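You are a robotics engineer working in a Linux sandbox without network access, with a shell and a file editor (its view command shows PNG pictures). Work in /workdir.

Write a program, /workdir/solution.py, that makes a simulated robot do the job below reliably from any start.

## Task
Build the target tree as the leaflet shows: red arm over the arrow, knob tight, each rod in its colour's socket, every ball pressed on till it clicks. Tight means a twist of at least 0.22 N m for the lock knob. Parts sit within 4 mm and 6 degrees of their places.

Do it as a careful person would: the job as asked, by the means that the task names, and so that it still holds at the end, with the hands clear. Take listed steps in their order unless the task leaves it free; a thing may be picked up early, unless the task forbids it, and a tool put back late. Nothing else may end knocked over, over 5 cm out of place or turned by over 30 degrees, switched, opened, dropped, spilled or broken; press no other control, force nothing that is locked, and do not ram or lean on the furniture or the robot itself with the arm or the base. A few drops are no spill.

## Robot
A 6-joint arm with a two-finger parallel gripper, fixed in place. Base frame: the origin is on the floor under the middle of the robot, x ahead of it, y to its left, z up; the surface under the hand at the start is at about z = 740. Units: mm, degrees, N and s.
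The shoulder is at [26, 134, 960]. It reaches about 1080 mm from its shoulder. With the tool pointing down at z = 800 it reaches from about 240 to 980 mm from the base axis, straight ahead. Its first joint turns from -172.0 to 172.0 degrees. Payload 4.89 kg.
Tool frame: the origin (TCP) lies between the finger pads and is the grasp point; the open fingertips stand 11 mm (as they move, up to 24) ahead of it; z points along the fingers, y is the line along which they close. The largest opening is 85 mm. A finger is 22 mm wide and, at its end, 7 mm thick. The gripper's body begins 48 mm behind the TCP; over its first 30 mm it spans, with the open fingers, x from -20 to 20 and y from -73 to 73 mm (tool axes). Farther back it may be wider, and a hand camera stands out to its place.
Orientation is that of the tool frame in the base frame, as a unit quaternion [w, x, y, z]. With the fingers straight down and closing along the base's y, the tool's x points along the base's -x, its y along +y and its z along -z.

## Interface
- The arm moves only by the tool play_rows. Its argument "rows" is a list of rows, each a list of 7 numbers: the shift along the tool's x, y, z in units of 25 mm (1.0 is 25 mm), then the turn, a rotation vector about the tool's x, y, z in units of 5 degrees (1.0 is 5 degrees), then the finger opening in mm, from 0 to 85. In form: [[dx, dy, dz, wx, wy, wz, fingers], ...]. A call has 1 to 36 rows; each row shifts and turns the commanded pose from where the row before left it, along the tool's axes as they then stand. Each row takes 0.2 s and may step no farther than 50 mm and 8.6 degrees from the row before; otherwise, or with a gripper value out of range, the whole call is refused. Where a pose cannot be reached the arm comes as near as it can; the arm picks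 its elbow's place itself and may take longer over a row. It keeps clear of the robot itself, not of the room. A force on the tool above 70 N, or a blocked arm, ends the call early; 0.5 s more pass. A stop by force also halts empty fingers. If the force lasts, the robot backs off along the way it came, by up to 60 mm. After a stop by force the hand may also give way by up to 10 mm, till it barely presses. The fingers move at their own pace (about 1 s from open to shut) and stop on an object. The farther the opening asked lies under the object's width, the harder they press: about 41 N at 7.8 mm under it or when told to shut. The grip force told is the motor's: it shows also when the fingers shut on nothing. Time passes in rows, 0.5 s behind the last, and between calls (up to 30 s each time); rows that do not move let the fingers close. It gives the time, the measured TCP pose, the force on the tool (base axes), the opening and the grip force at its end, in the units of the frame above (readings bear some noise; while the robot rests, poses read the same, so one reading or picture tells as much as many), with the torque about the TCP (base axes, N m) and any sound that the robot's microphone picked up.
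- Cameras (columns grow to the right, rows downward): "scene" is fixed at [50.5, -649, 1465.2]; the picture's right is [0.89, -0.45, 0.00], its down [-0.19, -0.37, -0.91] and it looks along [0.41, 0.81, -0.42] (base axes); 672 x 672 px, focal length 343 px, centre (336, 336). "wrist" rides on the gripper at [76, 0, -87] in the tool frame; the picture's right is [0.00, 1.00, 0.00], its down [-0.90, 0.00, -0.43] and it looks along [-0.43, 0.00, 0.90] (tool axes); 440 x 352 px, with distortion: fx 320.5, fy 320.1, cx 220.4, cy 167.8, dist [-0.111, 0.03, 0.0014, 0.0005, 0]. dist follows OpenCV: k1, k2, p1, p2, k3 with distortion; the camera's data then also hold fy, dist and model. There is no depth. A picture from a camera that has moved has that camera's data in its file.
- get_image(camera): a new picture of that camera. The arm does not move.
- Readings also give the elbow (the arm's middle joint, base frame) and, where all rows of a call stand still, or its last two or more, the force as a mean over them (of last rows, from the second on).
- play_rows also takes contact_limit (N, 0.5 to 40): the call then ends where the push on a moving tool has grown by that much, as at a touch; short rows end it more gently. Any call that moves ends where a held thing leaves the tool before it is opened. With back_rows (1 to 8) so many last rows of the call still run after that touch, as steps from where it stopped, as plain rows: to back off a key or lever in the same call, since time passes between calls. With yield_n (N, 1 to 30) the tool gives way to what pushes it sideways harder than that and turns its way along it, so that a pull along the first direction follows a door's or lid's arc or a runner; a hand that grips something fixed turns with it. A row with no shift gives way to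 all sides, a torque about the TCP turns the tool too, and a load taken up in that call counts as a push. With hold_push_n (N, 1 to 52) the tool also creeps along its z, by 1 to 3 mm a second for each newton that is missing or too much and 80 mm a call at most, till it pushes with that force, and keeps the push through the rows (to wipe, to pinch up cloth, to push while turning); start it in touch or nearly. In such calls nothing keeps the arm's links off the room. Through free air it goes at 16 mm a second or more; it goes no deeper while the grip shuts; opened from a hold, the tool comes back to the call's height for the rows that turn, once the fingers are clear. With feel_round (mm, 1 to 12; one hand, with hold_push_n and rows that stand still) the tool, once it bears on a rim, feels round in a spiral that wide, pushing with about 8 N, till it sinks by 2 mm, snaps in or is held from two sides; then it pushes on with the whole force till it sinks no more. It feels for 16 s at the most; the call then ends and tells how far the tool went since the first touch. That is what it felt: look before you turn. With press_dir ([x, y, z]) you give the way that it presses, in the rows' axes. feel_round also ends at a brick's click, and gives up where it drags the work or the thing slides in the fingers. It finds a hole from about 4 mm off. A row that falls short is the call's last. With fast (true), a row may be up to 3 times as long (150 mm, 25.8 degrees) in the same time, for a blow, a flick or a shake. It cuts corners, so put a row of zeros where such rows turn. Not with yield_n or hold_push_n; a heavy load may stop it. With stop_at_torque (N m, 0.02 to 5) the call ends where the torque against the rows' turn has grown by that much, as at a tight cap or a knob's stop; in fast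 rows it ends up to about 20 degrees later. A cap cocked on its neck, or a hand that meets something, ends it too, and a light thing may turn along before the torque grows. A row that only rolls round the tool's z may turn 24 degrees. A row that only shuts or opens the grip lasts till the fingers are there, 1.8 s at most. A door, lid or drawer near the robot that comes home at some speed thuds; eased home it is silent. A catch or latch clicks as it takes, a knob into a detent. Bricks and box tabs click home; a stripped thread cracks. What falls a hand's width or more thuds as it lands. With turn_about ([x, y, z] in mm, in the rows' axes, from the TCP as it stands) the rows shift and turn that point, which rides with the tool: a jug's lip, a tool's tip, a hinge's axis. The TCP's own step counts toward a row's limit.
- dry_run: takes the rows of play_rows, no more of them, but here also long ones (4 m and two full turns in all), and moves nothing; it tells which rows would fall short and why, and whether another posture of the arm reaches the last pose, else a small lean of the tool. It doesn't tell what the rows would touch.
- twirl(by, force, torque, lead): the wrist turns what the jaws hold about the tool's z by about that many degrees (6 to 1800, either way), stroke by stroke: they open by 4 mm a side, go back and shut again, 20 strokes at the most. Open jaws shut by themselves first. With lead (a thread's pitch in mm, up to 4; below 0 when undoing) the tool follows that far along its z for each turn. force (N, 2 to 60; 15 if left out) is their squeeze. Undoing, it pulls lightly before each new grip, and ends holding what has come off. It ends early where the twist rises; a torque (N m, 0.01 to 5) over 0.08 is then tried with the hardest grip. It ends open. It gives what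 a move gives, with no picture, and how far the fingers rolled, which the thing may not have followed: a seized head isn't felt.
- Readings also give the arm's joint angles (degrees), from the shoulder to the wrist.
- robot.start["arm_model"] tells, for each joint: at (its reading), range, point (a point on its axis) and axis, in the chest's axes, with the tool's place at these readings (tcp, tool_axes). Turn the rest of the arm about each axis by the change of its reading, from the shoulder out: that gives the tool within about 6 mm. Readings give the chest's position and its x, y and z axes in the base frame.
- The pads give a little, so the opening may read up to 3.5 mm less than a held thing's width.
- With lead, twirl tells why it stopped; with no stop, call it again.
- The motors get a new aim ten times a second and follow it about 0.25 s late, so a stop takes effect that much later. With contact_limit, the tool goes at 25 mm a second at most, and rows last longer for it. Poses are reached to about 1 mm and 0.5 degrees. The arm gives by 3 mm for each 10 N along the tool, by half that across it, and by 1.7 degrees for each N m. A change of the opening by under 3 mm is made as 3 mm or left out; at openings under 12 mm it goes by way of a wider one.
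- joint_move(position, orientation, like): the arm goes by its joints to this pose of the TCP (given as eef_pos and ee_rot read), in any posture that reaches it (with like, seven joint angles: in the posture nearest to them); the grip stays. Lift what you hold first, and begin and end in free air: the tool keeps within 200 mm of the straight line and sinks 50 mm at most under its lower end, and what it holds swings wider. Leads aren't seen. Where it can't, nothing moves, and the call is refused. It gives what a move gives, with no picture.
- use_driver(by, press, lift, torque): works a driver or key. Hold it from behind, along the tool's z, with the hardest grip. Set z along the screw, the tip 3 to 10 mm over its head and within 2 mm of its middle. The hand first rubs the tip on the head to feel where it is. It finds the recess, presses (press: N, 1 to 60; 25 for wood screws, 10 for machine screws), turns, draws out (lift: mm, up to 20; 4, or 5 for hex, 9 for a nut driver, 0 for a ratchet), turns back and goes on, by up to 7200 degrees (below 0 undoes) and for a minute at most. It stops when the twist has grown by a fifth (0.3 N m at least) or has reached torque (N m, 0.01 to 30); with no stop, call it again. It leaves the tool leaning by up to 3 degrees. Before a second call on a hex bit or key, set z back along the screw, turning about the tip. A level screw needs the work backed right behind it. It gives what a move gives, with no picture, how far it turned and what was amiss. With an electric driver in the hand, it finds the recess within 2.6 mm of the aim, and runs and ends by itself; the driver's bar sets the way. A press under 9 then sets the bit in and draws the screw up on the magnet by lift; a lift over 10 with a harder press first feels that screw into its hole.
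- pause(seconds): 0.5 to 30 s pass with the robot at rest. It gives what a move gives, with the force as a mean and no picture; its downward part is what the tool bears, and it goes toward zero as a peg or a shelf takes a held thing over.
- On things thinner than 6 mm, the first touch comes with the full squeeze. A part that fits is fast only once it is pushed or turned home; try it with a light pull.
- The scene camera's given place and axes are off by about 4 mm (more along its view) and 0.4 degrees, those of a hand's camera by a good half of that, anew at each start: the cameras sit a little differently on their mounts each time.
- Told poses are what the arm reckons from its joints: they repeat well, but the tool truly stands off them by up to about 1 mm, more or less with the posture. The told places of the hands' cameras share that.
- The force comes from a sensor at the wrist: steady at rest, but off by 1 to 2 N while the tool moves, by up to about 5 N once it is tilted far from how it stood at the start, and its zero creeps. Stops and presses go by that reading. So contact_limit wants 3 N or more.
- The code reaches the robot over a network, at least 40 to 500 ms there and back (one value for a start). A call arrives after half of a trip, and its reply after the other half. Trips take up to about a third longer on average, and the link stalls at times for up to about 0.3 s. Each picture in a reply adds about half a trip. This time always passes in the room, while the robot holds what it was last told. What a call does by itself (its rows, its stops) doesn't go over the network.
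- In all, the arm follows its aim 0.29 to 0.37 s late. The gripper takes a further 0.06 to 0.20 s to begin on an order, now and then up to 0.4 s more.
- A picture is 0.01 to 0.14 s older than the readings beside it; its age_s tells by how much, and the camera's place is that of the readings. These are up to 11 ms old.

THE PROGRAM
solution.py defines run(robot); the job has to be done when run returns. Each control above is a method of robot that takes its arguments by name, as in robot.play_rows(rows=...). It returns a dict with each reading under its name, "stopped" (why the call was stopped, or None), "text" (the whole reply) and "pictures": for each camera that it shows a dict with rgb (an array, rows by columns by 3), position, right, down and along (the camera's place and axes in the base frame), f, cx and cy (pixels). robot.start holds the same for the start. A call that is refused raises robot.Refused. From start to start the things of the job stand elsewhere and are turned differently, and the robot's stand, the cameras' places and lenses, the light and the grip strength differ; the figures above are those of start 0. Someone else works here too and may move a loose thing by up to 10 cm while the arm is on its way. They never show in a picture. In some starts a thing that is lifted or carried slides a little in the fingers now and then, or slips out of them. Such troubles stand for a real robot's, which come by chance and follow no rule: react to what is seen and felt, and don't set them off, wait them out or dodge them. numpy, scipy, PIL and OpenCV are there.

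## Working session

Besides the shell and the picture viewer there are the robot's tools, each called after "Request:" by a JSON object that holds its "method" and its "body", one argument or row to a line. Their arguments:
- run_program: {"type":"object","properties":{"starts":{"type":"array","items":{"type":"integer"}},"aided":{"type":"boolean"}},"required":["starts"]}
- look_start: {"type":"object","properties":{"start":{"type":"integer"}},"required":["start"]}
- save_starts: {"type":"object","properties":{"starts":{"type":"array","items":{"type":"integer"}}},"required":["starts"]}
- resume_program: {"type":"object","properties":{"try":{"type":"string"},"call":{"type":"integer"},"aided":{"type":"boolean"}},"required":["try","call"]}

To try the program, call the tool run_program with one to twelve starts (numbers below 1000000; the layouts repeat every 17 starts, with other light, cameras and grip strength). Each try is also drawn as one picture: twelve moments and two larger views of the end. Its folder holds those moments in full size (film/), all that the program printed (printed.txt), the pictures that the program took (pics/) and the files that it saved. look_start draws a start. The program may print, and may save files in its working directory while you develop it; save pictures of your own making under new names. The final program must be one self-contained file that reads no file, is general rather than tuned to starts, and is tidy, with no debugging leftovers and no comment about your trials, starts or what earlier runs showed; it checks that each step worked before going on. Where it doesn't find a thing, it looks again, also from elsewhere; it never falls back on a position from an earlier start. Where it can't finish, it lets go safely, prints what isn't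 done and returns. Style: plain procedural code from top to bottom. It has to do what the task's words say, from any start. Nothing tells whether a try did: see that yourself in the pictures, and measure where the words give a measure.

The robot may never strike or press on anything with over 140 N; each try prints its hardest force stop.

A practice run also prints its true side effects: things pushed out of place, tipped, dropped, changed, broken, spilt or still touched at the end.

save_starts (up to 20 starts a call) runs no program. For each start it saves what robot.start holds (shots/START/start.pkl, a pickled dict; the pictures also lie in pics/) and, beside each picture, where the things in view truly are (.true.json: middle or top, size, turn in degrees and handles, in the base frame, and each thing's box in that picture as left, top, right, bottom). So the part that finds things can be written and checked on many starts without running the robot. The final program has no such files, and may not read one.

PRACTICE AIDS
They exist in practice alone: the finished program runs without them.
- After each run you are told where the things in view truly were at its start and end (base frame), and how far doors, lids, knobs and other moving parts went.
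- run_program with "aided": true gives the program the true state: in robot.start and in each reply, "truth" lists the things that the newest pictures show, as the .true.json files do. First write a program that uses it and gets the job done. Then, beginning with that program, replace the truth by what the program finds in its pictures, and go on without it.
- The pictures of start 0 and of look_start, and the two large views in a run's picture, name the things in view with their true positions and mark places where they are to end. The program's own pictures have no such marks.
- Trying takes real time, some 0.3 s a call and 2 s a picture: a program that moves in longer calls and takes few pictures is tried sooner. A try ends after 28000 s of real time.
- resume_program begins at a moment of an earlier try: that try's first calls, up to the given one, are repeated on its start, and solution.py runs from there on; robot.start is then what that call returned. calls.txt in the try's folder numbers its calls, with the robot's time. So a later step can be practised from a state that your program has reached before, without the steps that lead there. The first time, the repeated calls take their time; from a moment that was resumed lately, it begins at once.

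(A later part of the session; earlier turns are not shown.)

```bash
cd /workdir; cat dev/p2_vision.py
```

```text
# ---------------------------------------------------------------- pictures

def label_pixels(rgb):
    hue, saturation, value = cv2.split(cv2.cvtColor(cv2.GaussianBlur(rgb, (0, 0), 0.7), cv2.COLOR_RGB2HSV))
    hue = (hue + 60) % 360 - 60
    chroma = saturation * value
    labels = np.where(value < 0.5, BLACK, GREY).astype(np.uint8)
    labels[(hue > 155) & (hue < 203) & (saturation > 0.22) & (chroma > 0.06)] = TABLE
    for colour, (low, high, least) in HUES.items():
        labels[(hue >= low) & (hue < high) & (saturation > least) & (chroma > 0.12)] = colour
    return labels


def table_colour(rgb):
    """The mean colour of the teal table in a picture, and the pixels that have it."""
    rgb = cv2.GaussianBlur(rgb, (0, 0), 1).astype(float) + 2
    red, blue = np.log(rgb[..., 0] / rgb[..., 1]), np.log(rgb[..., 2] / rgb[..., 1])
    teal = (red < -0.2) & (abs(blue) < 0.25) & (rgb[..., 1] > 30)
    if teal.sum() < 1000:
        raise Trouble("the table is not in view")
    teal = (red < np.median(red[teal]) + 0.25) & (abs(blue - np.median(blue[teal])) < 0.08) & (rgb[..., 1] > 30)
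    return np.median(rgb[teal], axis=0), teal


def make_view(picture, tool, opening):
    """A wrist picture with its colours evened out, its labels and its camera."""
    if S.gain is None:
        S.gain = (TABLE_RGB / table_colour(picture["rgb"])[0]).astype(np.float32)
    rgb = picture["rgb"].astype(np.float32) * S.gain
    told = np.eye(4)
    told[:3] = np.column_stack([picture[key] for key in ("right", "down", "along", "position")])
    matrix = np.array([[picture["f"], 0, picture["cx"]], [0, picture["fy"], picture["cy"]], [0, 0, 1]])
    return SimpleNamespace(rgb=rgb, labels=label_pixels(rgb), told=told, matrix=matrix,
                           dist=np.array(picture["dist"], float), tool=tool, fingers=finger_boxes(tool, opening))


def camera(view):
    return view.told @ S.hand_eye


def project(view, points):
    """Pixels of points; those far outside the field of view get -100."""
    pose = camera(view)
    local = (points - pose[:3, 3]) @ pose[:3, :3]
    depth = np.maximum(local[..., 2], 1e-3)
    x, y = np.clip(local[..., 0] / depth, -2, 2), np.clip(local[..., 1] / depth, -2, 2)
    k1, k2, p1, p2, k3 = view.dist
    r2 = x * x + y * y
    scale = 1 + r2 * (k1 + r2 * (k2 + r2 * k3))
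    bent = np.stack([x * scale + 2 * p1 * x * y + p2 * (r2 + 2 * x * x),
                     y * scale + 2 * p2 * x * y + p1 * (r2 + 2 * y * y)], -1)
    return np.where(r2[..., None] < 1.5, bent * np.diag(view.matrix)[:2] + view.matrix[:2, 2], -100.0)


def rays_through(view, pixels):
    flat = cv2.undistortPointsIter(np.reshape(pixels, (-1, 1, 2)).astype(float), view.matrix, view.dist,
                                   None, None, (cv2.TERM_CRITERIA_COUNT, 10, 0))[:, 0]
    return unit(np.column_stack([flat, np.ones(len(flat))]) @ camera(view)[:3, :3].T)


def at_height(view, pixels, height):
    eye, rays = camera(view)[:3, 3], rays_through(view, pixels)
    return eye + rays * (height - eye[2]) / np.minimum(rays[:, 2:], -1e-3)


def labels_at(view, pixels):
    """The labels at these pixels, -1 outside the picture."""
    u, v = np.rint(pixels[..., 0]).astype(int), np.rint(pixels[..., 1]).astype(int)
    rows, columns = view.labels.shape
    inside = (u >= 0) & (u < columns) & (v >= 0) & (v < rows)
    return np.where(inside, view.labels[v * inside, u * inside].astype(int), -1)


# ---------------------------------------------------------------- outlines

def solids_of(parts):
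    return np.vstack([np.zeros((0, 10))] + [placed(part.model, part.pose) for part in parts])


def solids_but(*parts):
    """The solids of all other parts whose place is known."""
    return solids_of([other for other in S.parts if other.pose is not None and all(other is not p for p in parts)])


def cast(solids, boxes, eye, rays):
    """For each ray, the index of the first solid or box that it meets (-1 for none) and how far off."""
    centre, axis, radius, half = solids[:, :3] - eye, solids[:, 3:6], solids[:, 6], solids[:, 7]
    along, offset = rays @ axis.T + 1e-9, (centre * axis).sum(1)
    a, b = 1 - along ** 2 + 1e-8, rays @ centre.T - along * offset
    square = b * b - a * ((centre ** 2).sum(1) - offset ** 2 - radius ** 2)
    root, half = np.sqrt(np.maximum(square, 0)), np.where(half > 0, half, 1.0) / abs(along)
    near = np.maximum((b - root) / a, offset / along - half)
    far = np.minimum((b + root) / a, offset / along + half)
    hits = [np.full((len(rays), 1), 1e6), np.where((square > 0) & (near < far) & (near > 0), near, np.inf)]
    for block in boxes:
        local = rays @ block.pose[:3, :3] + 1e-9
        middle = (block.pose[:3, 3] - eye) @ block.pose[:3, :3] / local
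        near, far = (middle - block.half / abs(local)).max(1), (middle + block.half / abs(local)).min(1)
        hits.append(np.where((near < far) & (near > 0), near, np.inf)[:, None])
    hits = np.hstack(hits)
    return hits.argmin(1) - 1, hits.min(1)


def outline(solids, eye):
    """Points on the solids' rims and silhouettes, the tangents there and whose they are."""
    points, tangents, owners = [], [], []
    for index in np.flatnonzero(solids[:, 9]):
        centre, axis, radius, half = solids[index, :3], solids[index, 3:6], *solids[index, 6:8]
        sight = centre - eye
        if half == 0:
            axis, share = unit(sight), radius / length(sight)
            centre, radius = centre - axis * radius * share, radius * np.sqrt(max(1 - share ** 2, 0))
        across = unit(np.cross(axis, sight + [0.01, 0.02, 0]))
        beyond = np.cross(across, axis)
        angles = np.linspace(0, 2 * np.pi, int(np.clip(4 * radius, 16, 64)), endpoint=False)[:, None]
        spokes = np.cos(angles) * across + np.sin(angles) * beyond
        for end in (-half, half) if half > 0.5 else (half,):
            points.append(centre + end * axis + radius * spokes)
            tangents.append(np.cross(axis, spokes))
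        lean = radius / (sight @ beyond + 1e-9)
        if half > 0.5 and abs(lean) < 1:
            steps = np.linspace(-half, half, int(min(half, 12)) + 3)[1:-1, None]
            for side in (-1, 1):
                points.append(centre + steps * axis + radius * (side * np.sqrt(1 - lean ** 2) * across - lean * beyond))
                tangents.append(np.tile(axis, (len(steps), 1)))
        owners += [index] * (sum(map(len, points)) - len(owners))
    return np.vstack(points), np.vstack(tangents), np.array(owners)


def match_edges(view, solids, others, reach):
    """The visible outline of the solids, and how many pixels outward of it the picture has an edge."""
    eye = camera(view)[:3, 3]
    points, tangents, owners = outline(solids, eye)
    depth = length(points - eye)
    normals, pixel = unit(np.cross(tangents, points - eye)), depth / view.matrix[0, 0]
    scene, boxes = np.vstack([solids, others]), S.boxes + view.fingers
    colours = np.r_[scene[:, 8], TABLE, np.full(len(boxes), -1)].astype(int)
    (one, one_depth), (two, two_depth) = (cast(scene, boxes, eye, unit(points + side * pixel[:, None] * normals - eye))
                                          for side in (-1.0, 1.0))
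    outer, outer_depth = np.where(one == owners, two, one), np.where(one == owners, two_depth, one_depth)
    normals[two == owners] *= -1
    keep = ((one == owners) != (two == owners)) & (outer_depth > depth - 3)
    keep &= (colours[outer] != colours[owners]) | (outer_depth > depth + 12)
    offsets = np.arange(-np.ceil(reach) - 1.5, np.ceil(reach) + 1.6, 0.5)
    pixels = project(view, points[:, None] + offsets[:, None] * (pixel[:, None] * normals)[:, None])
    keep &= (labels_at(view, pixels[:, [0, -1]]) >= 0).all(1)
    if not keep.any():
        return None
    pixels, colour, behind = pixels[keep].astype(np.float32), colours[owners[keep]], colours[outer[keep]]
    contrast = np.where(((colour == GREY) & (behind >= 0))[:, None], -LIKENESS[behind], LIKENESS[colour])
    profile = cv2.remap(view.rgb, pixels[..., 0], pixels[..., 1], cv2.INTER_CUBIC)
    slope = length(profile[:, 1:-3] + profile[:, :-4] - profile[:, 3:-1] - profile[:, 4:]) / 3
    step = ((profile[:, :-4] - profile[:, 4:]) * contrast[:, None]).sum(2)[:, 1:-1]
    step[~contrast.any(1)] = 0.04       # grey on grey may be lighter or darker
    before, middle, after, offsets = slope[:, :-2], slope[:, 1:-1], slope[:, 2:], offsets[3:-3]
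    merit = (middle >= before) & (middle > after) & (middle > 0.05)
    merit = merit * np.minimum(middle / 0.2, 1) * np.clip(0.3 + step / 0.1, 0.1, 1) * np.exp(-(offsets / reach) ** 2)
    best = np.arange(len(merit)), merit.argmax(1)
    found = offsets[best[1]] + 0.25 * (before - after)[best] / np.minimum((before - 2 * middle + after)[best], -1e-6)
    return SimpleNamespace(points=points[keep], normals=normals[keep], pixel=pixel[keep], colour=colour,
                           owner=owners[keep], offset=np.where(merit[best] > 0, found, 0), merit=merit[best])


def motion_rows(edges, frame):
    """How many pixels each edge point goes outward per mm and per degree that a frame moves."""
    normals, arms = edges.normals @ frame[:3, :3], (edges.points - frame[:3, 3]) @ frame[:3, :3]
    return np.hstack([normals, np.radians(np.cross(arms, normals))]) / edges.pixel[:, None]


def fit(parts, views, frame, spread, reaches=(4, 3, 2, 1.5), calibrate=False):
    """Moves the parts as one until their outlines lie on the pictures' edges.

    spread tells how far they may be off, in the axes of frame (3 shifts, 3 turns). With calibrate,
    the wrist camera's place on the hand is fitted too. Returns the share of the outline that
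    found an edge, and the number of outline points in view.
    """
    others = solids_but(*parts)
    starts, hand_eye = [part.pose for part in parts], S.hand_eye
    spreads = np.r_[spread, calibrate * np.array([3, 3, 3, 0.3, 0.3, 0.3]), np.full(8, 0.3)] + 1e-6
    total = np.zeros(len(spreads))      # the parts' motion, the camera's, and each colour's blur outward
    for reach in reaches:
        rows, offsets, merits = [], [], []
        for view in views:
            edges = match_edges(view, solids_of(parts), others, reach)
            if edges:
                rows.append(np.hstack([motion_rows(edges, frame @ twist(total)), -motion_rows(edges, camera(view)),
                                       np.eye(8)[edges.colour]]))
                offsets.append(edges.offset - total[12:][edges.colour])
                merits.append(edges.merit)
        if not rows:
            return 0.0, 0
        rows, offsets, merits = np.vstack(rows), np.concatenate(offsets), np.concatenate(merits)
        change = np.zeros(len(total))
        for scale in (reach, reach / 2, reach / 3, reach / 3):
            weights = np.sqrt(merits) / (1 + ((offsets - rows @ change) / scale) ** 2)
            change = np.linalg.solve(rows.T @ (rows * weights[:, None]) + np.diag(spreads ** -2),
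                                     rows.T @ (weights * offsets) - total / spreads ** 2)
        total += change
        S.hand_eye = hand_eye @ twist(total[6:12])
        for part, start in zip(parts, starts):
            part.pose = frame @ twist(total) @ inverse(frame) @ start
    return np.mean((merits > 0.1) & (abs(offsets - rows @ change) < 0.8)), len(offsets)


# ---------------------------------------------------------------- finding things

def blobs(view, colour, radius=None):
    """The middles of the patches of a colour; for grey, of round patches about as large as a ball."""
    mask = (view.labels == colour).astype(np.uint8)
    if colour == GREY:
        inset = cv2.distanceTransform(mask, cv2.DIST_L2, cv2.DIST_MASK_PRECISE)
        size = radius * view.matrix[0, 0] / (camera(view)[2, 3] - TABLE_HEIGHT - radius)
        peaks = inset >= cv2.dilate(inset, np.ones((5, 5), np.uint8))
        mask = cv2.dilate((peaks & (inset > 0.5 * size) & (inset < 1.5 * size)).astype(np.uint8), np.ones((5, 5), np.uint8))
    _, _, stats, middles = cv2.connectedComponentsWithStats(mask)
    return middles[1:][stats[1:, cv2.CC_STAT_AREA] >= 6]


def colour_match(view, solids, others):
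    """The share of the solids' visible surface that shows its colour, for the worst of the colours."""
    eye = camera(view)[:3, 3]
    pixels = project(view, outline(solids, eye)[0])
    low, high = np.maximum(pixels.min(0), 0), np.minimum(pixels.max(0), view.labels.shape[::-1])
    pixels = np.stack(np.meshgrid(*np.linspace(low, high, 50).T), -1).reshape(-1, 2)
    hit = cast(np.vstack([solids, others]), S.boxes + view.fingers, eye, rays_through(view, pixels))[0]
    seen = labels_at(view, pixels)
    own = (hit >= 0) & (hit < len(solids)) & (seen >= 0)
    wanted, seen = np.minimum(solids[hit[own], 8], GREY), np.minimum(seen[own], GREY)
    shares = [np.mean(seen[wanted == colour] == colour) for colour in range(GREY + 1) if (wanted == colour).sum() > 8]
    return min(shares, default=0.0)


def colour_scores(part, views, poses):
    """For each pose, how well points all over the part fall on their colours."""
    ring = np.array([[np.cos(a), np.sin(a), 0] for a in np.arange(8) * np.pi / 4])
    solids = np.vstack([part.model + np.pad(end * part.model[:, 3:6] * part.model[:, 7:8], ((0, 0), (0, 7)))
                        for end in (-0.6, 0.6)])
    points = apply(poses, (solids[:, None, :3] + 0.8 * solids[:, None, 6:7] * ring).reshape(-1, 3))
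    wanted, weights = np.repeat(solids[:, 8], len(ring)), np.repeat(np.maximum(solids[:, 6] / 8, 1), len(ring))
    scores = 0
    for view in views:
        seen = labels_at(view, project(view, points))
        scores += ((seen == wanted) * np.where(wanted == GREY, 1, 2) + ((seen >= GREY) & (wanted >= GREY))) @ weights
    return scores


def candidates(part, view):
    """Where a picture may show the part standing: (how well it fits, pose) pairs, the best first."""
    found, eye, others = [], camera(view)[:3, 3], solids_but(part)
    boxes = S.boxes + view.fingers
    colours = np.r_[others[:, 8], np.full(len(boxes) + 1, -1)]
    for colour, mark in part.marks:
        middles = blobs(view, colour, part.model[0, 6])
        if not len(middles):
            continue
        spots = at_height(view, middles, TABLE_HEIGHT + part.stands_at + mark[2])
        hit, depth = cast(others, boxes, eye, unit(spots - eye))
        free = (depth > length(spots - eye) - 3) & (colours[hit] != colour)
        for spot in spots[free & (distances(spots, others, S.boxes) > 3) & on_table(spots)]:
            poses = shift(*spot) @ np.array([turn(0, 0, yaw) for yaw in range(0, 360, 6)]) @ inverse(shift(*mark))
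            scores = np.tile(colour_scores(part, [view], poses), 3)
            part.pose = poses[cv2.GaussianBlur(scores[None], (0, 0), 1.5)[0, len(poses):-len(poses)].argmax()]
            if colour_match(view, solids_of([part]), others) < 0.1:
                continue
            share, count = fit([part], [view], shift(*spot), (6, 6, 0, 0, 0, 8), (7, 5, 3, 1.5))
            if count >= 25:
                found.append((share * min(colour_match(view, solids_of([part]), others) / 0.6, 1), part.pose))
        if any(score > 0.75 for score, _ in found):
            break
    return sorted(found, key=lambda pair: -pair[0])


def sightings(part, views):
    """Where patches of the part's colour lie that no known part accounts for; those that most views agree on first."""
    colour, others = part.marks[0][0], solids_but(part)
    alike, lines = others[others[:, 8] == colour], []
    for view in views:
        eye, middles = camera(view)[:3, 3], blobs(view, colour, part.model[0, 6])
        if len(middles):
            rays = rays_through(view, middles)
            known = (length(np.cross(rays[:, None], alike[:, :3] - eye)) < alike[:, 6] + 3).any(1)
            ends = eye + rays * cast(others[:0], S.boxes + view.fingers, eye, rays)[1][:, None]
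            lines += [(view, eye, ray) for ray in rays[~known & on_table(ends) & (ends[:, 2] < TABLE_HEIGHT + 26)]]
    found, heights = [], np.arange(4, 220, 2.0)
    for view, eye, ray in lines:
        points = eye + np.outer((TABLE_HEIGHT + heights - eye[2]) / ray[2], ray)
        support = sum(np.exp(-(length(np.cross(points - start, way)) / 4) ** 2) for other, start, way in lines
                      if other is not view) - abs(heights - 12) / 300
        found.append((support.max(), points[support.argmax()]))
    spots = []
    for _, spot in sorted(found, key=lambda pair: -pair[0]):
        if all(length(spot - other) > 25 for other in spots):
            spots.append(spot)
    return spots


def find_fallen(part, views, spot):
    """Fits a part that may stand or lie in any way, with its first mark near a spot; tells how well it fits."""
    turns = np.array([turn(0, 0, way) @ turn(0, tilt, 0) for tilt in range(0, 50 if part is S.hub else 181, 8)
                      for way in np.linspace(0, 360, int(45 * np.sin(np.radians(tilt))) + 1, endpoint=False)])
    if part is S.hub:
        turns = (turns[:, None] @ SPINS).reshape(-1, 4, 4)
    mark, spheres, others = part.marks[0][1], filling(part.model), solids_but(part)
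    poses = shift(*spot) @ turns @ inverse(shift(*mark))
    least = spheres[:, 3] / 2 - 2 - length(spheres[:, :3] - mark) / 12
    scores = colour_scores(part, views, poses)
    scores *= [(distances(apply(pose, spheres[:, :3]), others, S.boxes) > least).all() for pose in poses]
    starts = [] if part is S.hub else [shift(*spot[:2], TABLE_HEIGHT + part.stands_at)]
    axes = poses[:, :3, 0 if part is S.hub else 2]
    while len(starts) < 20 and scores.max() > 0:
        starts.append(poses[scores.argmax()])
        scores[length(axes - axes[scores.argmax()]) < 0.35] = 0
    best, merit, place = 0.0, 0.0, None
    for part.pose in starts:
        share, count = fit([part], views, shift(*spot), (4, 4, 4, 6, 6, 6), (8, 6, 4, 3, 2, 1.5))
        share *= min(np.median([colour_match(view, solids_of([part]), others) for view in views]) / 0.5, 1)
        over_table = apply(part.pose, spheres[:, :3])[:, 2] - TABLE_HEIGHT
        if (share - 0.4) * count > best and (over_table > spheres[:, 3] / 2 - 1.5).all():
            best, merit, place = (share - 0.4) * count, share, part.pose
    part.pose = place
    return merit


def on_table(points):
    return (abs(apply(inverse(S.table), points)[:, :2]) < S.table_size / 2 - 5).all(1)


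def find_table(picture):
    """The table top in the scene picture: x to the right as seen from the robot, y away from it."""
    mask = cv2.morphologyEx(table_colour(picture["rgb"])[1].astype(np.uint8), cv2.MORPH_OPEN, np.ones((3, 3)))
    _, patches, stats, _ = cv2.connectedComponentsWithStats(mask)
    v, u = np.nonzero(patches == 1 + stats[1:, cv2.CC_STAT_AREA].argmax())
    rays = (picture["along"] + np.outer((u - picture["cx"]) / picture["f"], picture["right"])
            + np.outer((v - picture["cy"]) / picture["f"], picture["down"]))
    points = picture["position"] + rays * (TABLE_HEIGHT - picture["position"][2]) / rays[:, 2:]
    middle, size, yaw = cv2.minAreaRect(points[:, :2].astype(np.float32))
    if size[0] < size[1]:
        size, yaw = size[::-1], yaw + 90
    S.table, S.table_size = shift(*middle, TABLE_HEIGHT) @ turn(0, 0, yaw), np.array(size)
    if S.table[:2, 1] @ middle < 0:
        S.table = S.table @ turn(0, 0, 180)


def room_boxes():
    """The table, and walls at its ends and behind it."""
    width, depth = S.table_size
    return [box(S.table @ shift(0, 0, -20), (width + 400, depth + 60, 40)),
            box(S.table @ shift(0, depth / 2 + 50, 0), (3000, 100, 2000)),
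            box(S.table @ shift(-width / 2 - 50, 0, 0), (100, 3000, 2000)),
            box(S.table @ shift(width / 2 + 50, 0, 0), (100, 3000, 2000))]


def find_boxes(views):
    """Finds the leaflet and the two holders in a plan of the table, drawn from the views."""
    cell = 4.0
    x, y = np.meshgrid(*(np.arange(-half, half, cell) for half in S.table_size / 2 - 10))
    points = apply(S.table, np.column_stack([x.ravel(), y.ravel(), np.full(x.size, 10)]))
    plan, bare = np.zeros(x.size, np.float32), np.zeros(x.size, bool)
    for view in views:
        pixels, eye = project(view, points), camera(view)[:3, 3]
        labels = labels_at(view, pixels)
        index = np.flatnonzero(labels >= 0)
        index = index[cast(np.zeros((0, 10)), view.fingers, eye, unit(points[index] - eye))[0] < 0]
        u, v = np.rint(pixels[index]).astype(int).T
        plan[index[view.rgb[v, u, 0] > 0.9]] = 1
        bare[index[labels[index] == TABLE]] = True
    plan[bare] = -1
    plan = plan.reshape(x.shape)

    def rectangle(width, depth, yaws, open_behind=False):
        reach = np.arange(-(width // 8) - 12, width // 8 + 13) * cell
        best, pose = 0.5 * width * depth / cell ** 2, None
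        for yaw in yaws:
            local = np.stack(np.meshgrid(reach, reach), -1) @ turn(0, 0, yaw)[:2, :2]
            beyond = (abs(local) - (width / 2, depth / 2)).max(-1)
            kernel = np.clip(-beyond / 2, -1, 1) * (beyond < 12) * ~(open_behind & (local[..., 1] > depth / 2))
            score = cv2.filter2D(plan, -1, kernel.astype(np.float32), borderType=cv2.BORDER_CONSTANT)
            if score.max() > best:
                best, pose = score.max(), shift(x.flat[score.argmax()], y.flat[score.argmax()], 0) @ turn(0, 0, yaw)
        if pose is None:
            return None
        local = apply(inverse(S.table @ pose), points)[:, :2].reshape(*x.shape, 2)
        plan[(abs(local[..., 0]) < width / 2 + 60 * open_behind) & (local[..., 1] > -depth / 2)
             & (open_behind | (local[..., 1] < depth / 2))] = 0
        return S.table @ pose

    S.boxes = room_boxes()
    leaflet = rectangle(420, 60, np.arange(-45, 45, 1.5), open_behind=True)
    if leaflet is not None:
        edge = leaflet @ shift(0, -28, 0)
        S.boxes += [box(edge @ turn(-27, 0, 0) @ shift(0, 25, 150), (426, 50, 300)),
                    box(edge @ shift(0, 165, 130), (426, 66, 270))]
    for size in ((160, 110, 10), (230, 60, 24)):
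        holder = rectangle(*size[:2], range(-90, 90, 3))
        if holder is not None:
            S.boxes.append(box(holder @ shift(0, 0, size[2] / 2), size))
    S.holder.pose = holder


def find_part(part, views):
    """Places a standing part where the views show it best, or nowhere; tells if it was found."""
    best, place = 0.55, None
    for view in views:
        for score, pose in candidates(part, view)[:3]:
            part.pose = pose
            score = (score + fit([part], views, shift(*pose[:3, 3]), (4, 4, 0, 0, 0, 3), (3, 1.5))[0]) / 2
            if score > best:
                best, place = score, part.pose
        if best > 0.85:
            break
    part.pose = place
    return place is not None


def read_arrow(views):
    """Turns the foot's model so that its arrow lies on the red patch; tells if the whole arrow was seen."""
    x, y = np.meshgrid(np.arange(-42, 42, 0.5), np.arange(-42, 42, 0.5))
    local = np.column_stack([x.ravel(), y.ravel(), np.full(x.size, FOOT_TOP + 0.3)])
    points, angles = apply(S.foot.pose, local), []
    for view in views:
        eye, pixels = camera(view)[:3, 3], project(view, points)
        clear = cast(solids_but(), S.boxes + view.fingers, eye, unit(points - eye))[1] > length(points - eye) - 0.2
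        red = (labels_at(view, pixels) == RED) & (length(local[:, :2]) > 15)
        rim = cv2.dilate(red.reshape(x.shape).astype(np.uint8), np.ones((5, 5), np.uint8)) > 0
        if red.sum() > 300 and (clear & (labels_at(view, pixels) >= 0))[rim.ravel()].all():
            angles.append(heading(local[red].mean(0)))
    if angles:
        S.foot.pose = S.foot.pose @ turn(0, 0, np.median(angles))
    return bool(angles)
```

```bash
cd /workdir; cat dev/p3_motion.py
```

```text
# ---------------------------------------------------------------- the arm and its clearance

def posture(tools):
    """The arm for a stack of tool poses: joint places, stretch, the last joint's angle and its zero."""
    z = tools[:, :3, 2]
    wrist = tools[:, :3, 3] - 242 * z - S.shoulder
    swing = np.radians(heading(wrist)) - np.arcsin(134 / np.maximum(length(wrist[:, :2]), 135))
    out = np.column_stack([np.cos(swing), np.sin(swing), 0 * swing])
    side = np.cross(UP, out)
    link = unit(np.cross(z, side))
    forearm = wrist - 100 * link - 134 * side
    stretch = length(forearm)
    rise = (np.arctan2(forearm[:, 2], (forearm * out).sum(1))
            + np.arccos(np.clip((425 ** 2 + stretch ** 2 - 392 ** 2) / (850 * stretch), -1, 1)))
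    elbow = 425 * (np.cos(rise)[:, None] * out + np.sin(rise)[:, None] * UP)
    roll = np.degrees(np.arctan2((tools[:, :3, 1] * link).sum(1), -(tools[:, :3, 0] * link).sum(1)))
    joints = [wrist, wrist - 100 * link, forearm + 7 * side, elbow + 7 * side, elbow + 138 * side, 138 * side]
    reachable = (stretch > 200) & (stretch < 811) & (abs(roll) < 170) & (abs((z * side).sum(1)) < 0.9)
    return SimpleNamespace(joints=np.stack(joints, 1) + S.shoulder, stretch=stretch, roll=roll, zero=-link,
                           reachable=reachable)


def hand_spheres(opening):
    """Spheres (x, y, z, radius) that cover the hand; the bulky ones include some margin."""
    gap, tip = opening / 2, fingertip(opening)
    finger = [(x, gap + 3.5, tip - z, 3.5) for x in (-7.5, 0, 7.5) for z in (3.5, 10.5, 17.5)]
    finger += [(x, gap + 7.5, tip - z, 7.5) for x in (-4.5, 4.5) for z in (25, 34)]
    finger += [(x, gap + 12, tip - 50, 12) for x in (-9, 9)]
    finger += [(0, gap + 22, tip - 44, 16), (0, gap / 2 + 40, tip - 66, 19), (0, 52, -78, 24)]
    finger += [(x, gap / 2 + 16, -52, 13) for x in (-9, 9)] + [(0, 24, -80, 28)]
    body = [(0, 0, -70, 22), (0, 0, -105, 44), (0, 0, -145, 46), (0, 0, -190, 48),
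            (80, 0, -103, 35), (50, 0, -130, 35), (-55, 0, -135, 35)]
    return np.array([(x, side * y, z, radius) for x, y, z, radius in finger for side in (-1, 1)] + body)


def clearance(tools, spheres, solids):
    """For each tool pose, the gap between these spheres or the arm and all things; -100 out of reach."""
    arm = posture(tools)
    links = [arm.joints[:, a] + share * (arm.joints[:, b] - arm.joints[:, a])
             for a, b, count in ((0, 1, 2), (1, 2, 2), (2, 3, 7), (4, 5, 6)) for share in np.arange(count) / count]
    points = np.concatenate([apply(tools, spheres[:, :3]), np.stack(links, 1)], 1)
    radii = np.r_[spheres[:, 3], np.full(len(links), 68)]
    over_table = (points[..., 2] - radii).min(1) - TABLE_HEIGHT
    gaps = np.where(arm.reachable, 2 * over_table - 1, -100)        # the table's place is known best
    for index in np.flatnonzero(gaps > 0):
        gaps[index] = min(gaps[index], (distances(points[index], solids, S.boxes[1:]) - radii).min())
    return gaps


def pose_at(position, direction, roll):
    """Tool poses from stacks of positions, directions of the fingers and angles of the last joint."""
    tools = np.tile(np.eye(4), (len(position), 1, 1))
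    tools[:, :3, 2], tools[:, :3, 3] = unit(direction), position
    tools[:, :3, 0] = posture(tools).zero
    tools[:, :3, 1] = np.cross(tools[:, :3, 2], tools[:, :3, 0])
    return tools @ np.array([turn(0, 0, angle) for angle in roll])


def glide(start, end):
    """Poses a row apart from start to end, with the last joint staying inside its range."""
    ends = np.array([start, end])
    roll = posture(ends).roll
    angle = max(abs(roll[1] - roll[0]), length(step_between(start, end)[3:]))
    count = int(max(length(end[:3, 3] - start[:3, 3]) / 40, angle / 7.5)) + 1
    while True:
        shares = np.linspace(0, 1, count + 1)
        blend = np.column_stack([1 - shares, shares])
        poses = pose_at(blend @ ends[:, :3, 3], blend @ ends[:, :3, 2], blend @ roll)
        if count > 90 or all(length(step_between(a, b)[3:]) < 8.4 for a, b in zip(poses, poses[1:])):
            return poses
        count += 1 + count // 5


def outward(point):
    return unit((point - S.shoulder) * (1, 1, 0))


def climbs(tool, height):
    """Ways from a pose up to a height: straight, slanting toward the robot, or off to a side first."""
    up, out = UP * max(height - tool[2, 3], 0), outward(tool[:3, 3])
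    ways = [[up - inward * out] for inward in (0, 80, 200)] + [[side, side + up] for side in 90 * SPINS[::6, :3, :3] @ out]
    roll = posture(tool[None]).roll
    return [[tool] + [pose_at(tool[None, :3, 3] + offset, tool[None, :3, 2], roll)[0] for offset in way] for way in ways]


def room_along(poses, ends, end_gaps, spheres, solids):
    """The least gap along a leg. Near the ends of the whole way, gaps as small as theirs do not count."""
    tried = np.concatenate([poses[1:], (poses[:-1] + 2 * poses[1:]) / 3, (2 * poses[:-1] + poses[1:]) / 3])
    off = length(tried[:, None, :3, 3] - ends[:, :3, 3]) + 100 * length(tried[:, None, :3, 0] - ends[:, :3, 0])
    gaps = clearance(tried, spheres, solids)
    return gaps[gaps < (end_gaps - 1 + off / 8).min(1)].min(initial=np.inf)


def find_way(goal):
    """The shortest of some ways over the things on the table that keeps clear of them, as a list of legs."""
    spheres, solids = hand_spheres(S.reading["opening"] if S.held else S.opening), solids_but(S.held)
    if S.held:
        spheres = np.vstack([spheres, filling(placed(S.held.model, S.held.in_hand))])
    ends = np.array([S.tool, goal])
    end_gaps = clearance(ends, spheres, solids)
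    if end_gaps[1] < 0:
        raise Trouble("there is no room for the hand where it should go")
    ways = [ends] + [np.array(first + last[::-1]) for height in ends[:, 2, 3].min() + np.r_[20:200:30, 220:420:60]
                     for first, last in product(climbs(S.tool, height), climbs(goal, height))]
    ways.sort(key=lambda way: length(np.diff(way[:, :3, 3], axis=0)).sum() + way[:, 2, 3].max() + 50 * len(way))
    tried = {}
    for margin, way in product((22, 10, 3, 0), ways):
        legs = []
        for start, end in zip(way, way[1:]):
            key = start.tobytes() + end.tobytes()
            if key not in tried:
                poses = glide(start, end)
                tried[key] = poses, room_along(poses, ends, end_gaps, spheres, solids)
            poses, room = tried[key]
            if room < margin:
                break
            if length(step_between(start, end)) > 0.01:
                legs.append(poses[1:])
        else:
            return legs
    raise Trouble("no clear way was found for the hand")


# ---------------------------------------------------------------- moving

def note(reply):
    """Takes over the readings of a reply, and notices a click or the loss of the held part."""
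    S.reading, S.tool = reply, shift(*reply["eef_pos"])
    S.tool[:3, :3] = Rotation.from_quat(np.roll(reply["ee_rot"], -1)).as_matrix()
    part = S.held
    if part:
        part.pose = S.tool @ part.in_hand
        part.clicked |= "snap" in reply["text"]
        if reply["opening"] < part.widths[0] - 5 or "left the tool" in (reply["stopped"] or ""):
            S.held, part.pose, S.spilt = None, None, True
            raise Trouble(f"the {part.name} slipped out of the fingers")
    return reply


def play(steps, **options):
    """Plays steps (mm and degrees in the tool's axes); gives the last reply, whether stopped or not."""
    rows = [[*map(float, np.asarray(step) / (25, 25, 25, 5, 5, 5)), S.opening] for step in steps]
    for first in range(0, len(rows), 36):
        if note(S.robot.play_rows(rows=rows[first:first + 36], **options))["stopped"]:
            break
    return S.reading


def straight(goal, stride=20, **options):
    """Moves the tool in a straight line; tells if it got there without a stop."""
    step = step_between(S.tool, goal)
    count = int(max(length(step[:3]) / stride, length(step[3:]) / 6)) + 1
    poses = [S.tool @ twist(step * k / count) for k in range(count + 1)]
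    return not play([step_between(a, b) for a, b in zip(poses, poses[1:])], **options)["stopped"]


def travel(goal):
    """Takes the hand to a pose through free air."""
    steps, last = [], S.tool
    for leg in find_way(goal):
        for pose in leg:
            steps.append(step_between(last, pose))
            last = pose
        steps.append(STILL)
    if play(steps)["stopped"]:
        raise Trouble("the arm was stopped on its way: " + S.reading["stopped"])
    if length(step_between(S.tool, goal)) > 15:
        raise Trouble("the arm did not get where it should")


def set_fingers(opening):
    S.opening = float(opening)
    return play([STILL])["opening"]


def press(direction, force, rows, **options):
    """Pushes along a direction of the room with a force, standing still otherwise."""
    return play([STILL] * rows, hold_push_n=force, press_dir=list(map(float, direction @ S.tool[:3, :3])), **options)


def look():
    return make_view(S.robot.get_image(camera="wrist")["pictures"]["wrist"], S.tool, S.reading["opening"])
```

```bash
cd /workdir; sed -n 1,300p dev/p4_job.py
```

```text
# ---------------------------------------------------------------- looking

def tree():
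    return [part for part in S.parts if part.built]


def shows(part, view, share):
    """Whether a fit with this share of its outline on edges, and the colours, bear the part out."""
    return share * min(colour_match(view, solids_of([part]), solids_but(part)) / 0.5, 1) > 0.4


def survey(again):
    """Pictures of the whole table from high above; with again, from other places than before."""
    S.opening = S.opening if S.held else 85.0
    width, depth = S.table_size
    columns = np.linspace(-1, 1, 4 + again % 2) * (width / 2 - 200)
    views = []
    for y, xs in ((60 + 40 * (again % 3), columns), (290 - 30 * (again % 3), columns[::-1])):
        for x in xs:
            tool = S.table @ shift(x, y - depth / 2, SURVEY_HEIGHT) @ turn(0, 0, (-90, -60, -120)[again % 3]) @ turn(180, 0, 0)
            while not posture(tool[None]).stretch[0] < 790:
                tool = shift(*-10 * outward(tool[:3, 3])) @ tool
            travel(tool)
            views.append(look())
    return views


def look_round(spot, height):
    """Close pictures of a spot from three sides, each from as nearly straight above as there is room for."""
    views = []
    for roll in (-75, 0, 75):
        places = np.array([spot + (height + 20 * (roll != 0) + up) * UP - back * outward(spot)
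                           for up, back in product(range(0, 200, 25), range(0, 200, 15))])
        places = places[np.argsort(length(places - spot - height * UP))]
        tools = pose_at(places, spot - places, np.full(len(places), roll))
        roomy = clearance(tools, hand_spheres(S.opening), solids_but(S.held)) > 8
        travel(tools[(roomy & (posture(tools).stretch < 795)).argmax()])
        views.append(look())
    return views


def find_all(views):
    """Places the boxes, the tree and the standing parts by the views."""
    find_boxes(views)
    loose = [part for part in S.parts if not part.built]
    for part in loose:
        part.pose = None
    find_tree(views)
    for part in sorted(loose, key=lambda part: part.kind == "ball"):
        find_part(part, views)


def find_tree(views):
    """Finds the foot with all that is built on it. If the views do not show it, it keeps its place."""
    parts = tree()
    if len(parts) == 1:
        known = S.foot.pose
        if not find_part(S.foot, views):
            S.foot.pose = known
        return
    base = S.hub.pose @ shift(0, 0, -HUB_SEAT)
    relative = [inverse(base) @ part.pose for part in parts]
    whole = new_part("tree", "tree", placed(solids_of(parts), inverse(base)),
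                     [(colour, point + HUB_SEAT * UP) for colour, point in S.hub.marks])
    for part in parts:
        part.pose = None
    base = whole.pose if find_part(whole, views) else base
    for part, pose in zip(parts, relative):
        part.pose = base @ pose


def calibrate():
    """Measures where the wrist camera truly sits on the hand, by the hub as seen from three sides."""
    views = look_round(S.hub.pose[:3, 3], 100)
    if fit([S.hub], views, S.hub.pose, (5, 5, 0, 0, 0, 5), (12, 8, 6, 4, 3, 2, 1.5, 1.5), calibrate=True)[0] < 0.7:
        S.hand_eye = np.eye(4)
        raise Trouble("the hub is not where it was seen")
    S.calibrated = True


def measure_foot():
    views = look_round(S.foot.pose[:3, 3], 150)
    if fit([S.foot], views, S.foot.pose, (4, 4, 0, 0, 0, 0), (8, 5, 3, 2, 1.5))[0] < 0.5 or not read_arrow(views):
        raise Trouble("the foot is not where it was seen")


def examine(part, spot):
    """Looks closely at a spot for a part that may lie in any way; tells if it is there."""
    views = look_round(spot, 80)
    near = [other for other in sightings(part, views) if length(other - spot) < 60]
    if find_fallen(part, views, min(near, key=lambda other: length(other - spot), default=spot)) < 0.5:
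        part.pose = None
        return False
    if part.kind == "ball":     # a standing ball hides its collar, but there is a gap under it
        middle = apply(part.pose, part.model[:1, :3])
        if distances(middle - (part.model[0, 6] + 3.5) * UP, solids_but(part), S.boxes)[0] > 0:
            part.pose = shift(*middle[0] - part.model[0, :3])
    return True


def locate(part, again):
    """Looks the table over, and measures what is needed before the part can be taken."""
    views = survey(again)
    find_all(views)
    if not S.calibrated and S.hub.pose is not None:
        calibrate()
        find_all(views)
    if S.foot.pose is None:
        raise Trouble("the foot is not to be seen")
    if not S.hub.built:
        measure_foot()
    if again % 3 == 2:      # what was taken for the part may be something else
        part.pose = None
    for other in S.parts:
        if other.pose is None and (S.spilt or other is part):
            any(examine(other, spot) for spot in sightings(other, views)[:4])
    if part.pose is None:
        raise Trouble(f"the {part.name} is not to be seen")


def follow_carrier(seat, view):
    """Measures the tree or the holder that bears a seat, as far as a close picture shows it."""
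    if seat.carrier is S.holder:
        fit([S.holder], [view], place_of(seat), (1.5, 1.5, 0, 0, 0, 1), (5, 3, 2, 1.5))
        return
    parts, level = tree(), shift(0, 0, TABLE_HEIGHT - S.foot.pose[2, 3])
    for part in parts:
        part.pose = level @ part.pose
    spread, reaches = ((2, 2, 0.3, 0, 0, 1.5), (7, 5, 3, 2, 1.5)) if S.hub.built else ((1, 1, 0.3, 0, 0, 0), (3, 2, 1.5))
    share, count = fit(parts, [view], S.foot.pose, spread, reaches)
    if share < 0.4 and count > 30:
        raise Trouble("the tree is not where it was")
    if seat.carrier.kind == "rod":      # it has some play in its socket
        fit([seat.carrier], [view], seat.carrier.pose @ shift(0, 0, 10), (0, 0, 0, 0.5, 0.5, 0))


def follow_held(view):
    """Measures how the held part sits in the fingers. The farther it would have slid, the better that has to fit."""
    part, pads = S.held, S.tool @ shift(*S.pinch)
    part.pose = gripped = S.tool @ part.as_gripped
    best, place = fit([part], [view], pads, (0.3, 0.5, 1, 0.3, 1, 1))[0], part.pose
    for x, z, pivot in product((-5, 0, 5), (-3, 1, 5, 9, 13), (-8, 0, 8)) if best < 0.75 else ():
        part.pose = pads @ twist((x, 0, z, 0, pivot, 0)) @ inverse(pads) @ gripped
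        share = fit([part], [view], pads, (2, 0.5, 3, 0.3, 3, 2), (6, 4, 3, 2, 1.5))[0]
        share -= 0.1 + length(step_between(pads, part.pose @ inverse(gripped) @ pads) * (2, 0, 1.5, 0, 1.5, 0)) / 100
        if share > best:
            best, place, part.as_gripped = share, part.pose, inverse(S.tool) @ part.pose
    part.pose, part.in_hand = place, inverse(S.tool) @ place


# ---------------------------------------------------------------- picking up

def backed_off(tools, pose, distance):
    """Tool poses drawn back from a part with this pose: along its axis if it is about upright, else along the fingers."""
    if pose[2, 2] > 0.8:
        return shift(*distance * pose[:3, 2]) @ tools
    return tools @ shift(0, 0, -distance)


def hold_costs(tools, pose, opening, solids):
    """How awkward it is to go in and out of each of these tool poses, at a part with this pose."""
    gaps = np.where(tools[:, 2, 2] < 0.05, 100.0, 0.0)
    for back in (0, 15, 35, 60, HOVER):
        left = gaps > 2
        there = clearance(backed_off(tools[left], pose, back), hand_spheres(opening), solids)
        gaps[left] = np.minimum(gaps[left], there * (1 + back / 100))
    arm = posture(tools)
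    costs = np.maximum(10 - gaps, 0) ** 2 / 8 + (arm.roll / 100) ** 2 + np.maximum(arm.stretch - 770, 0) / 10
    return np.where(gaps > 2, costs, np.inf)


def seat_costs(part, seat, hold):
    """How awkward it is to set a part that is held so on a seat, for each spin about the seat's axis."""
    tools = place_of(seat) @ SPINS @ hold
    costs = hold_costs(tools, place_of(seat), part.widths[-1] + 10, solids_but(part))
    if seat is S.knob.seat:     # it is turned about the tool's axis, for which the last joint needs room
        costs += np.maximum(posture(tools).roll + 110, 0) / 10 if hold[2, 2] < -0.98 else np.inf
    return costs


def grasp_options(part, seat):
    """Cost, height on the part, lean from its axis, pinch point and opening of the grasps for a seat, the best first."""
    rod, firm = part.kind == "rod", seat is part.seat and part.kind != "rod"
    heights, usual = part.grips, part.widths[-1] + 16
    openings = {usual, part.widths[-1] + 8, part.widths[0] + 8}
    if seat is None and rod:        # just to move it, a rod may be taken by its pin, and other parts by their ends
        heights += (12, 4)
    elif seat is None:
        openings.add(usual + 14)
    options = []
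    for (rank, height), lean, bite, aside in product(enumerate(heights), range(-40, 41, 10) if firm else range(-90, 91, 10),
                                                     np.arange(part.bite, -4, -1.5), (0, -4, 4) if part.kind == "ball" else (0,)):
        sine, cosine = np.sin(np.radians(abs(lean))), np.cos(np.radians(lean))
        overlap = bite * sine + 11 * cosine if rod and sine > 0.7 else bite
        if overlap > (7.9 if firm else 3.9):
            cost = abs(lean) / 4 + max(lean, 0) / 8 + 2 * min(rank, 2) + part.bite - bite + 2 * abs(aside)
            pinch = aside, 0, fingertip(part.widths[-1]) - bite
            options += [(cost + abs(opening - usual), height, lean, pinch, opening) for opening in openings]
    return sorted(options)


def plan_grasp(part, seat):
    """The grasp, if there is any, that best suits both picking the part up and setting it on a seat (or on none)."""
    best, grasp, frame, axis = np.inf, None, part.pose, part.pose[:3, 2]
    any_side = seat is None and part.kind in ("ball", "knob")
    if any_side:
        frame = shift(*(frame @ (0, 0, part.grips[0], 1))[:3] - part.grips[0] * UP)
    elif part is not S.hub:
        frame = frame @ turn(0, 0, heading(frame[2, :2]))       # with its y level
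    for cost, height, lean, pinch, opening in grasp_options(part, seat):
        if cost >= best:
            break
        hold = shift(0, 0, height) @ turn(180, 0, 0) @ turn(0, lean, 0) @ inverse(shift(*pinch))
        tools = frame @ SPINS @ hold
        closing = shift(0, 0, max(fingertip(part.widths[-1]) - fingertip(opening) - 1, 0))      # the tips come forward
        costs = cost + hold_costs(tools @ closing, part.pose, opening, solids_but())
        if any_side:        # best across its axis and from its top, so that it can be stood up
            costs += 100 * abs(tools[:, :3, 1] @ axis) + angle_between(tools[:, :3, 2], -axis) + 20 * (abs(lean) > 50)
        if seat and costs.min() < best:
            costs += seat_costs(part, seat, hold) if seat is S.hub.seat else seat_costs(part, seat, hold).min()
        if costs.min() < best:
            best, hold = costs.min(), inverse(part.pose) @ tools[costs.argmin()]
            grasp = SimpleNamespace(hold=hold, height=height, pinch=pinch, opening=opening,
                                    widest=opening - 3 if any_side else part.widths[-1] + 1.5)
    return grasp


def grip(part, grasp):
    """Closes the fingers on a part, making sure from above and from close by that it is there."""
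    def tool(back):
        return backed_off(part.pose @ grasp.hold, part.pose, back)

    S.opening = float(grasp.opening)
    travel(tool(HOVER))
    views = []
    for reaches in ((8, 5, 3, 2, 1.5), (5, 3, 2, 1.5)):
        views.append(look())
        share = fit([part], views, shift(*(part.pose @ (0, 0, grasp.height, 1))[:3]), (3, 3, 0, 0, 0, 3), reaches)[0]
        if not shows(part, views[-1], share):
            raise Trouble(f"the {part.name} is not where it was seen")
        if len(views) == 1:
            straight(tool(HOVER - 8))
        if not straight(tool(0), contact_limit=8) and length(step_between(S.tool, tool(0))[:3]) > 2.5:
            raise Trouble(f"the hand touched something on its way to the {part.name}")
    if not part.widths[0] - 3.5 < set_fingers(0) < grasp.widest:
        set_fingers(grasp.opening)
        S.spilt = True
        raise Trouble(f"the fingers did not get the {part.name} properly")
    S.held, S.pinch, part.in_hand, part.clicked = part, grasp.pinch, inverse(S.tool) @ part.pose, False
    part.as_gripped = shift(0, -(part.in_hand @ (0, 0, grasp.height, 1))[1], 0) @ part.in_hand
    follow_held(look())


def pick(part, grasp):
    grip(part, grasp)
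    if engaged(part, part.seat):
        return
    if not straight(backed_off(S.tool, part.pose, 40), stride=10, contact_limit=12):
        release(part, UP)
        raise Trouble(f"the {part.name} does not come free")


def take(part):
    """Gets the part into the hand, fit for mounting. One that lies badly for that is first stood up, or moved."""
    for _ in range(5):
        if S.spilt and not examine(part, (part.pose @ (*part.marks[0][1], 1))[:3]):
            raise Trouble(f"the {part.name} is not where it was seen")
        if grasp := plan_grasp(part, part.seat):
            pick(part, grasp)
            return
        hole = free_hole(part)
        if not (grasp := hole and plan_grasp(part, hole) or plan_grasp(part, None)):
            break
        pick(part, grasp)
        put_down(part)
    raise Trouble(f"the {part.name} cannot be gripped where it is")


# ---------------------------------------------------------------- setting down

def height_over(part, seat):
    return (inverse(place_of(seat)) @ part.pose)[2, 3]


def engaged(part, seat):
    """Whether the part has got past the rim of its seat."""
    off = step_between(place_of(seat), part.pose)
    return length(off[:2]) < 6 and off[2] < seat.depth - {"knob": 1.5, "ball": 3.5}.get(part.kind, 6)


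def line_up(part, seat):
    """Brings the held part just over a seat, measuring both in the same pictures; gives its pose when seated."""
    costs = seat_costs(part, seat, inverse(part.in_hand))
    spin = np.eye(4) if seat is S.hub.seat else SPINS[costs.argmin()]
    if costs.min() == np.inf:
        raise Trouble(f"there is no room to set the {part.name} down as it is held")

    def hover(gap):
```

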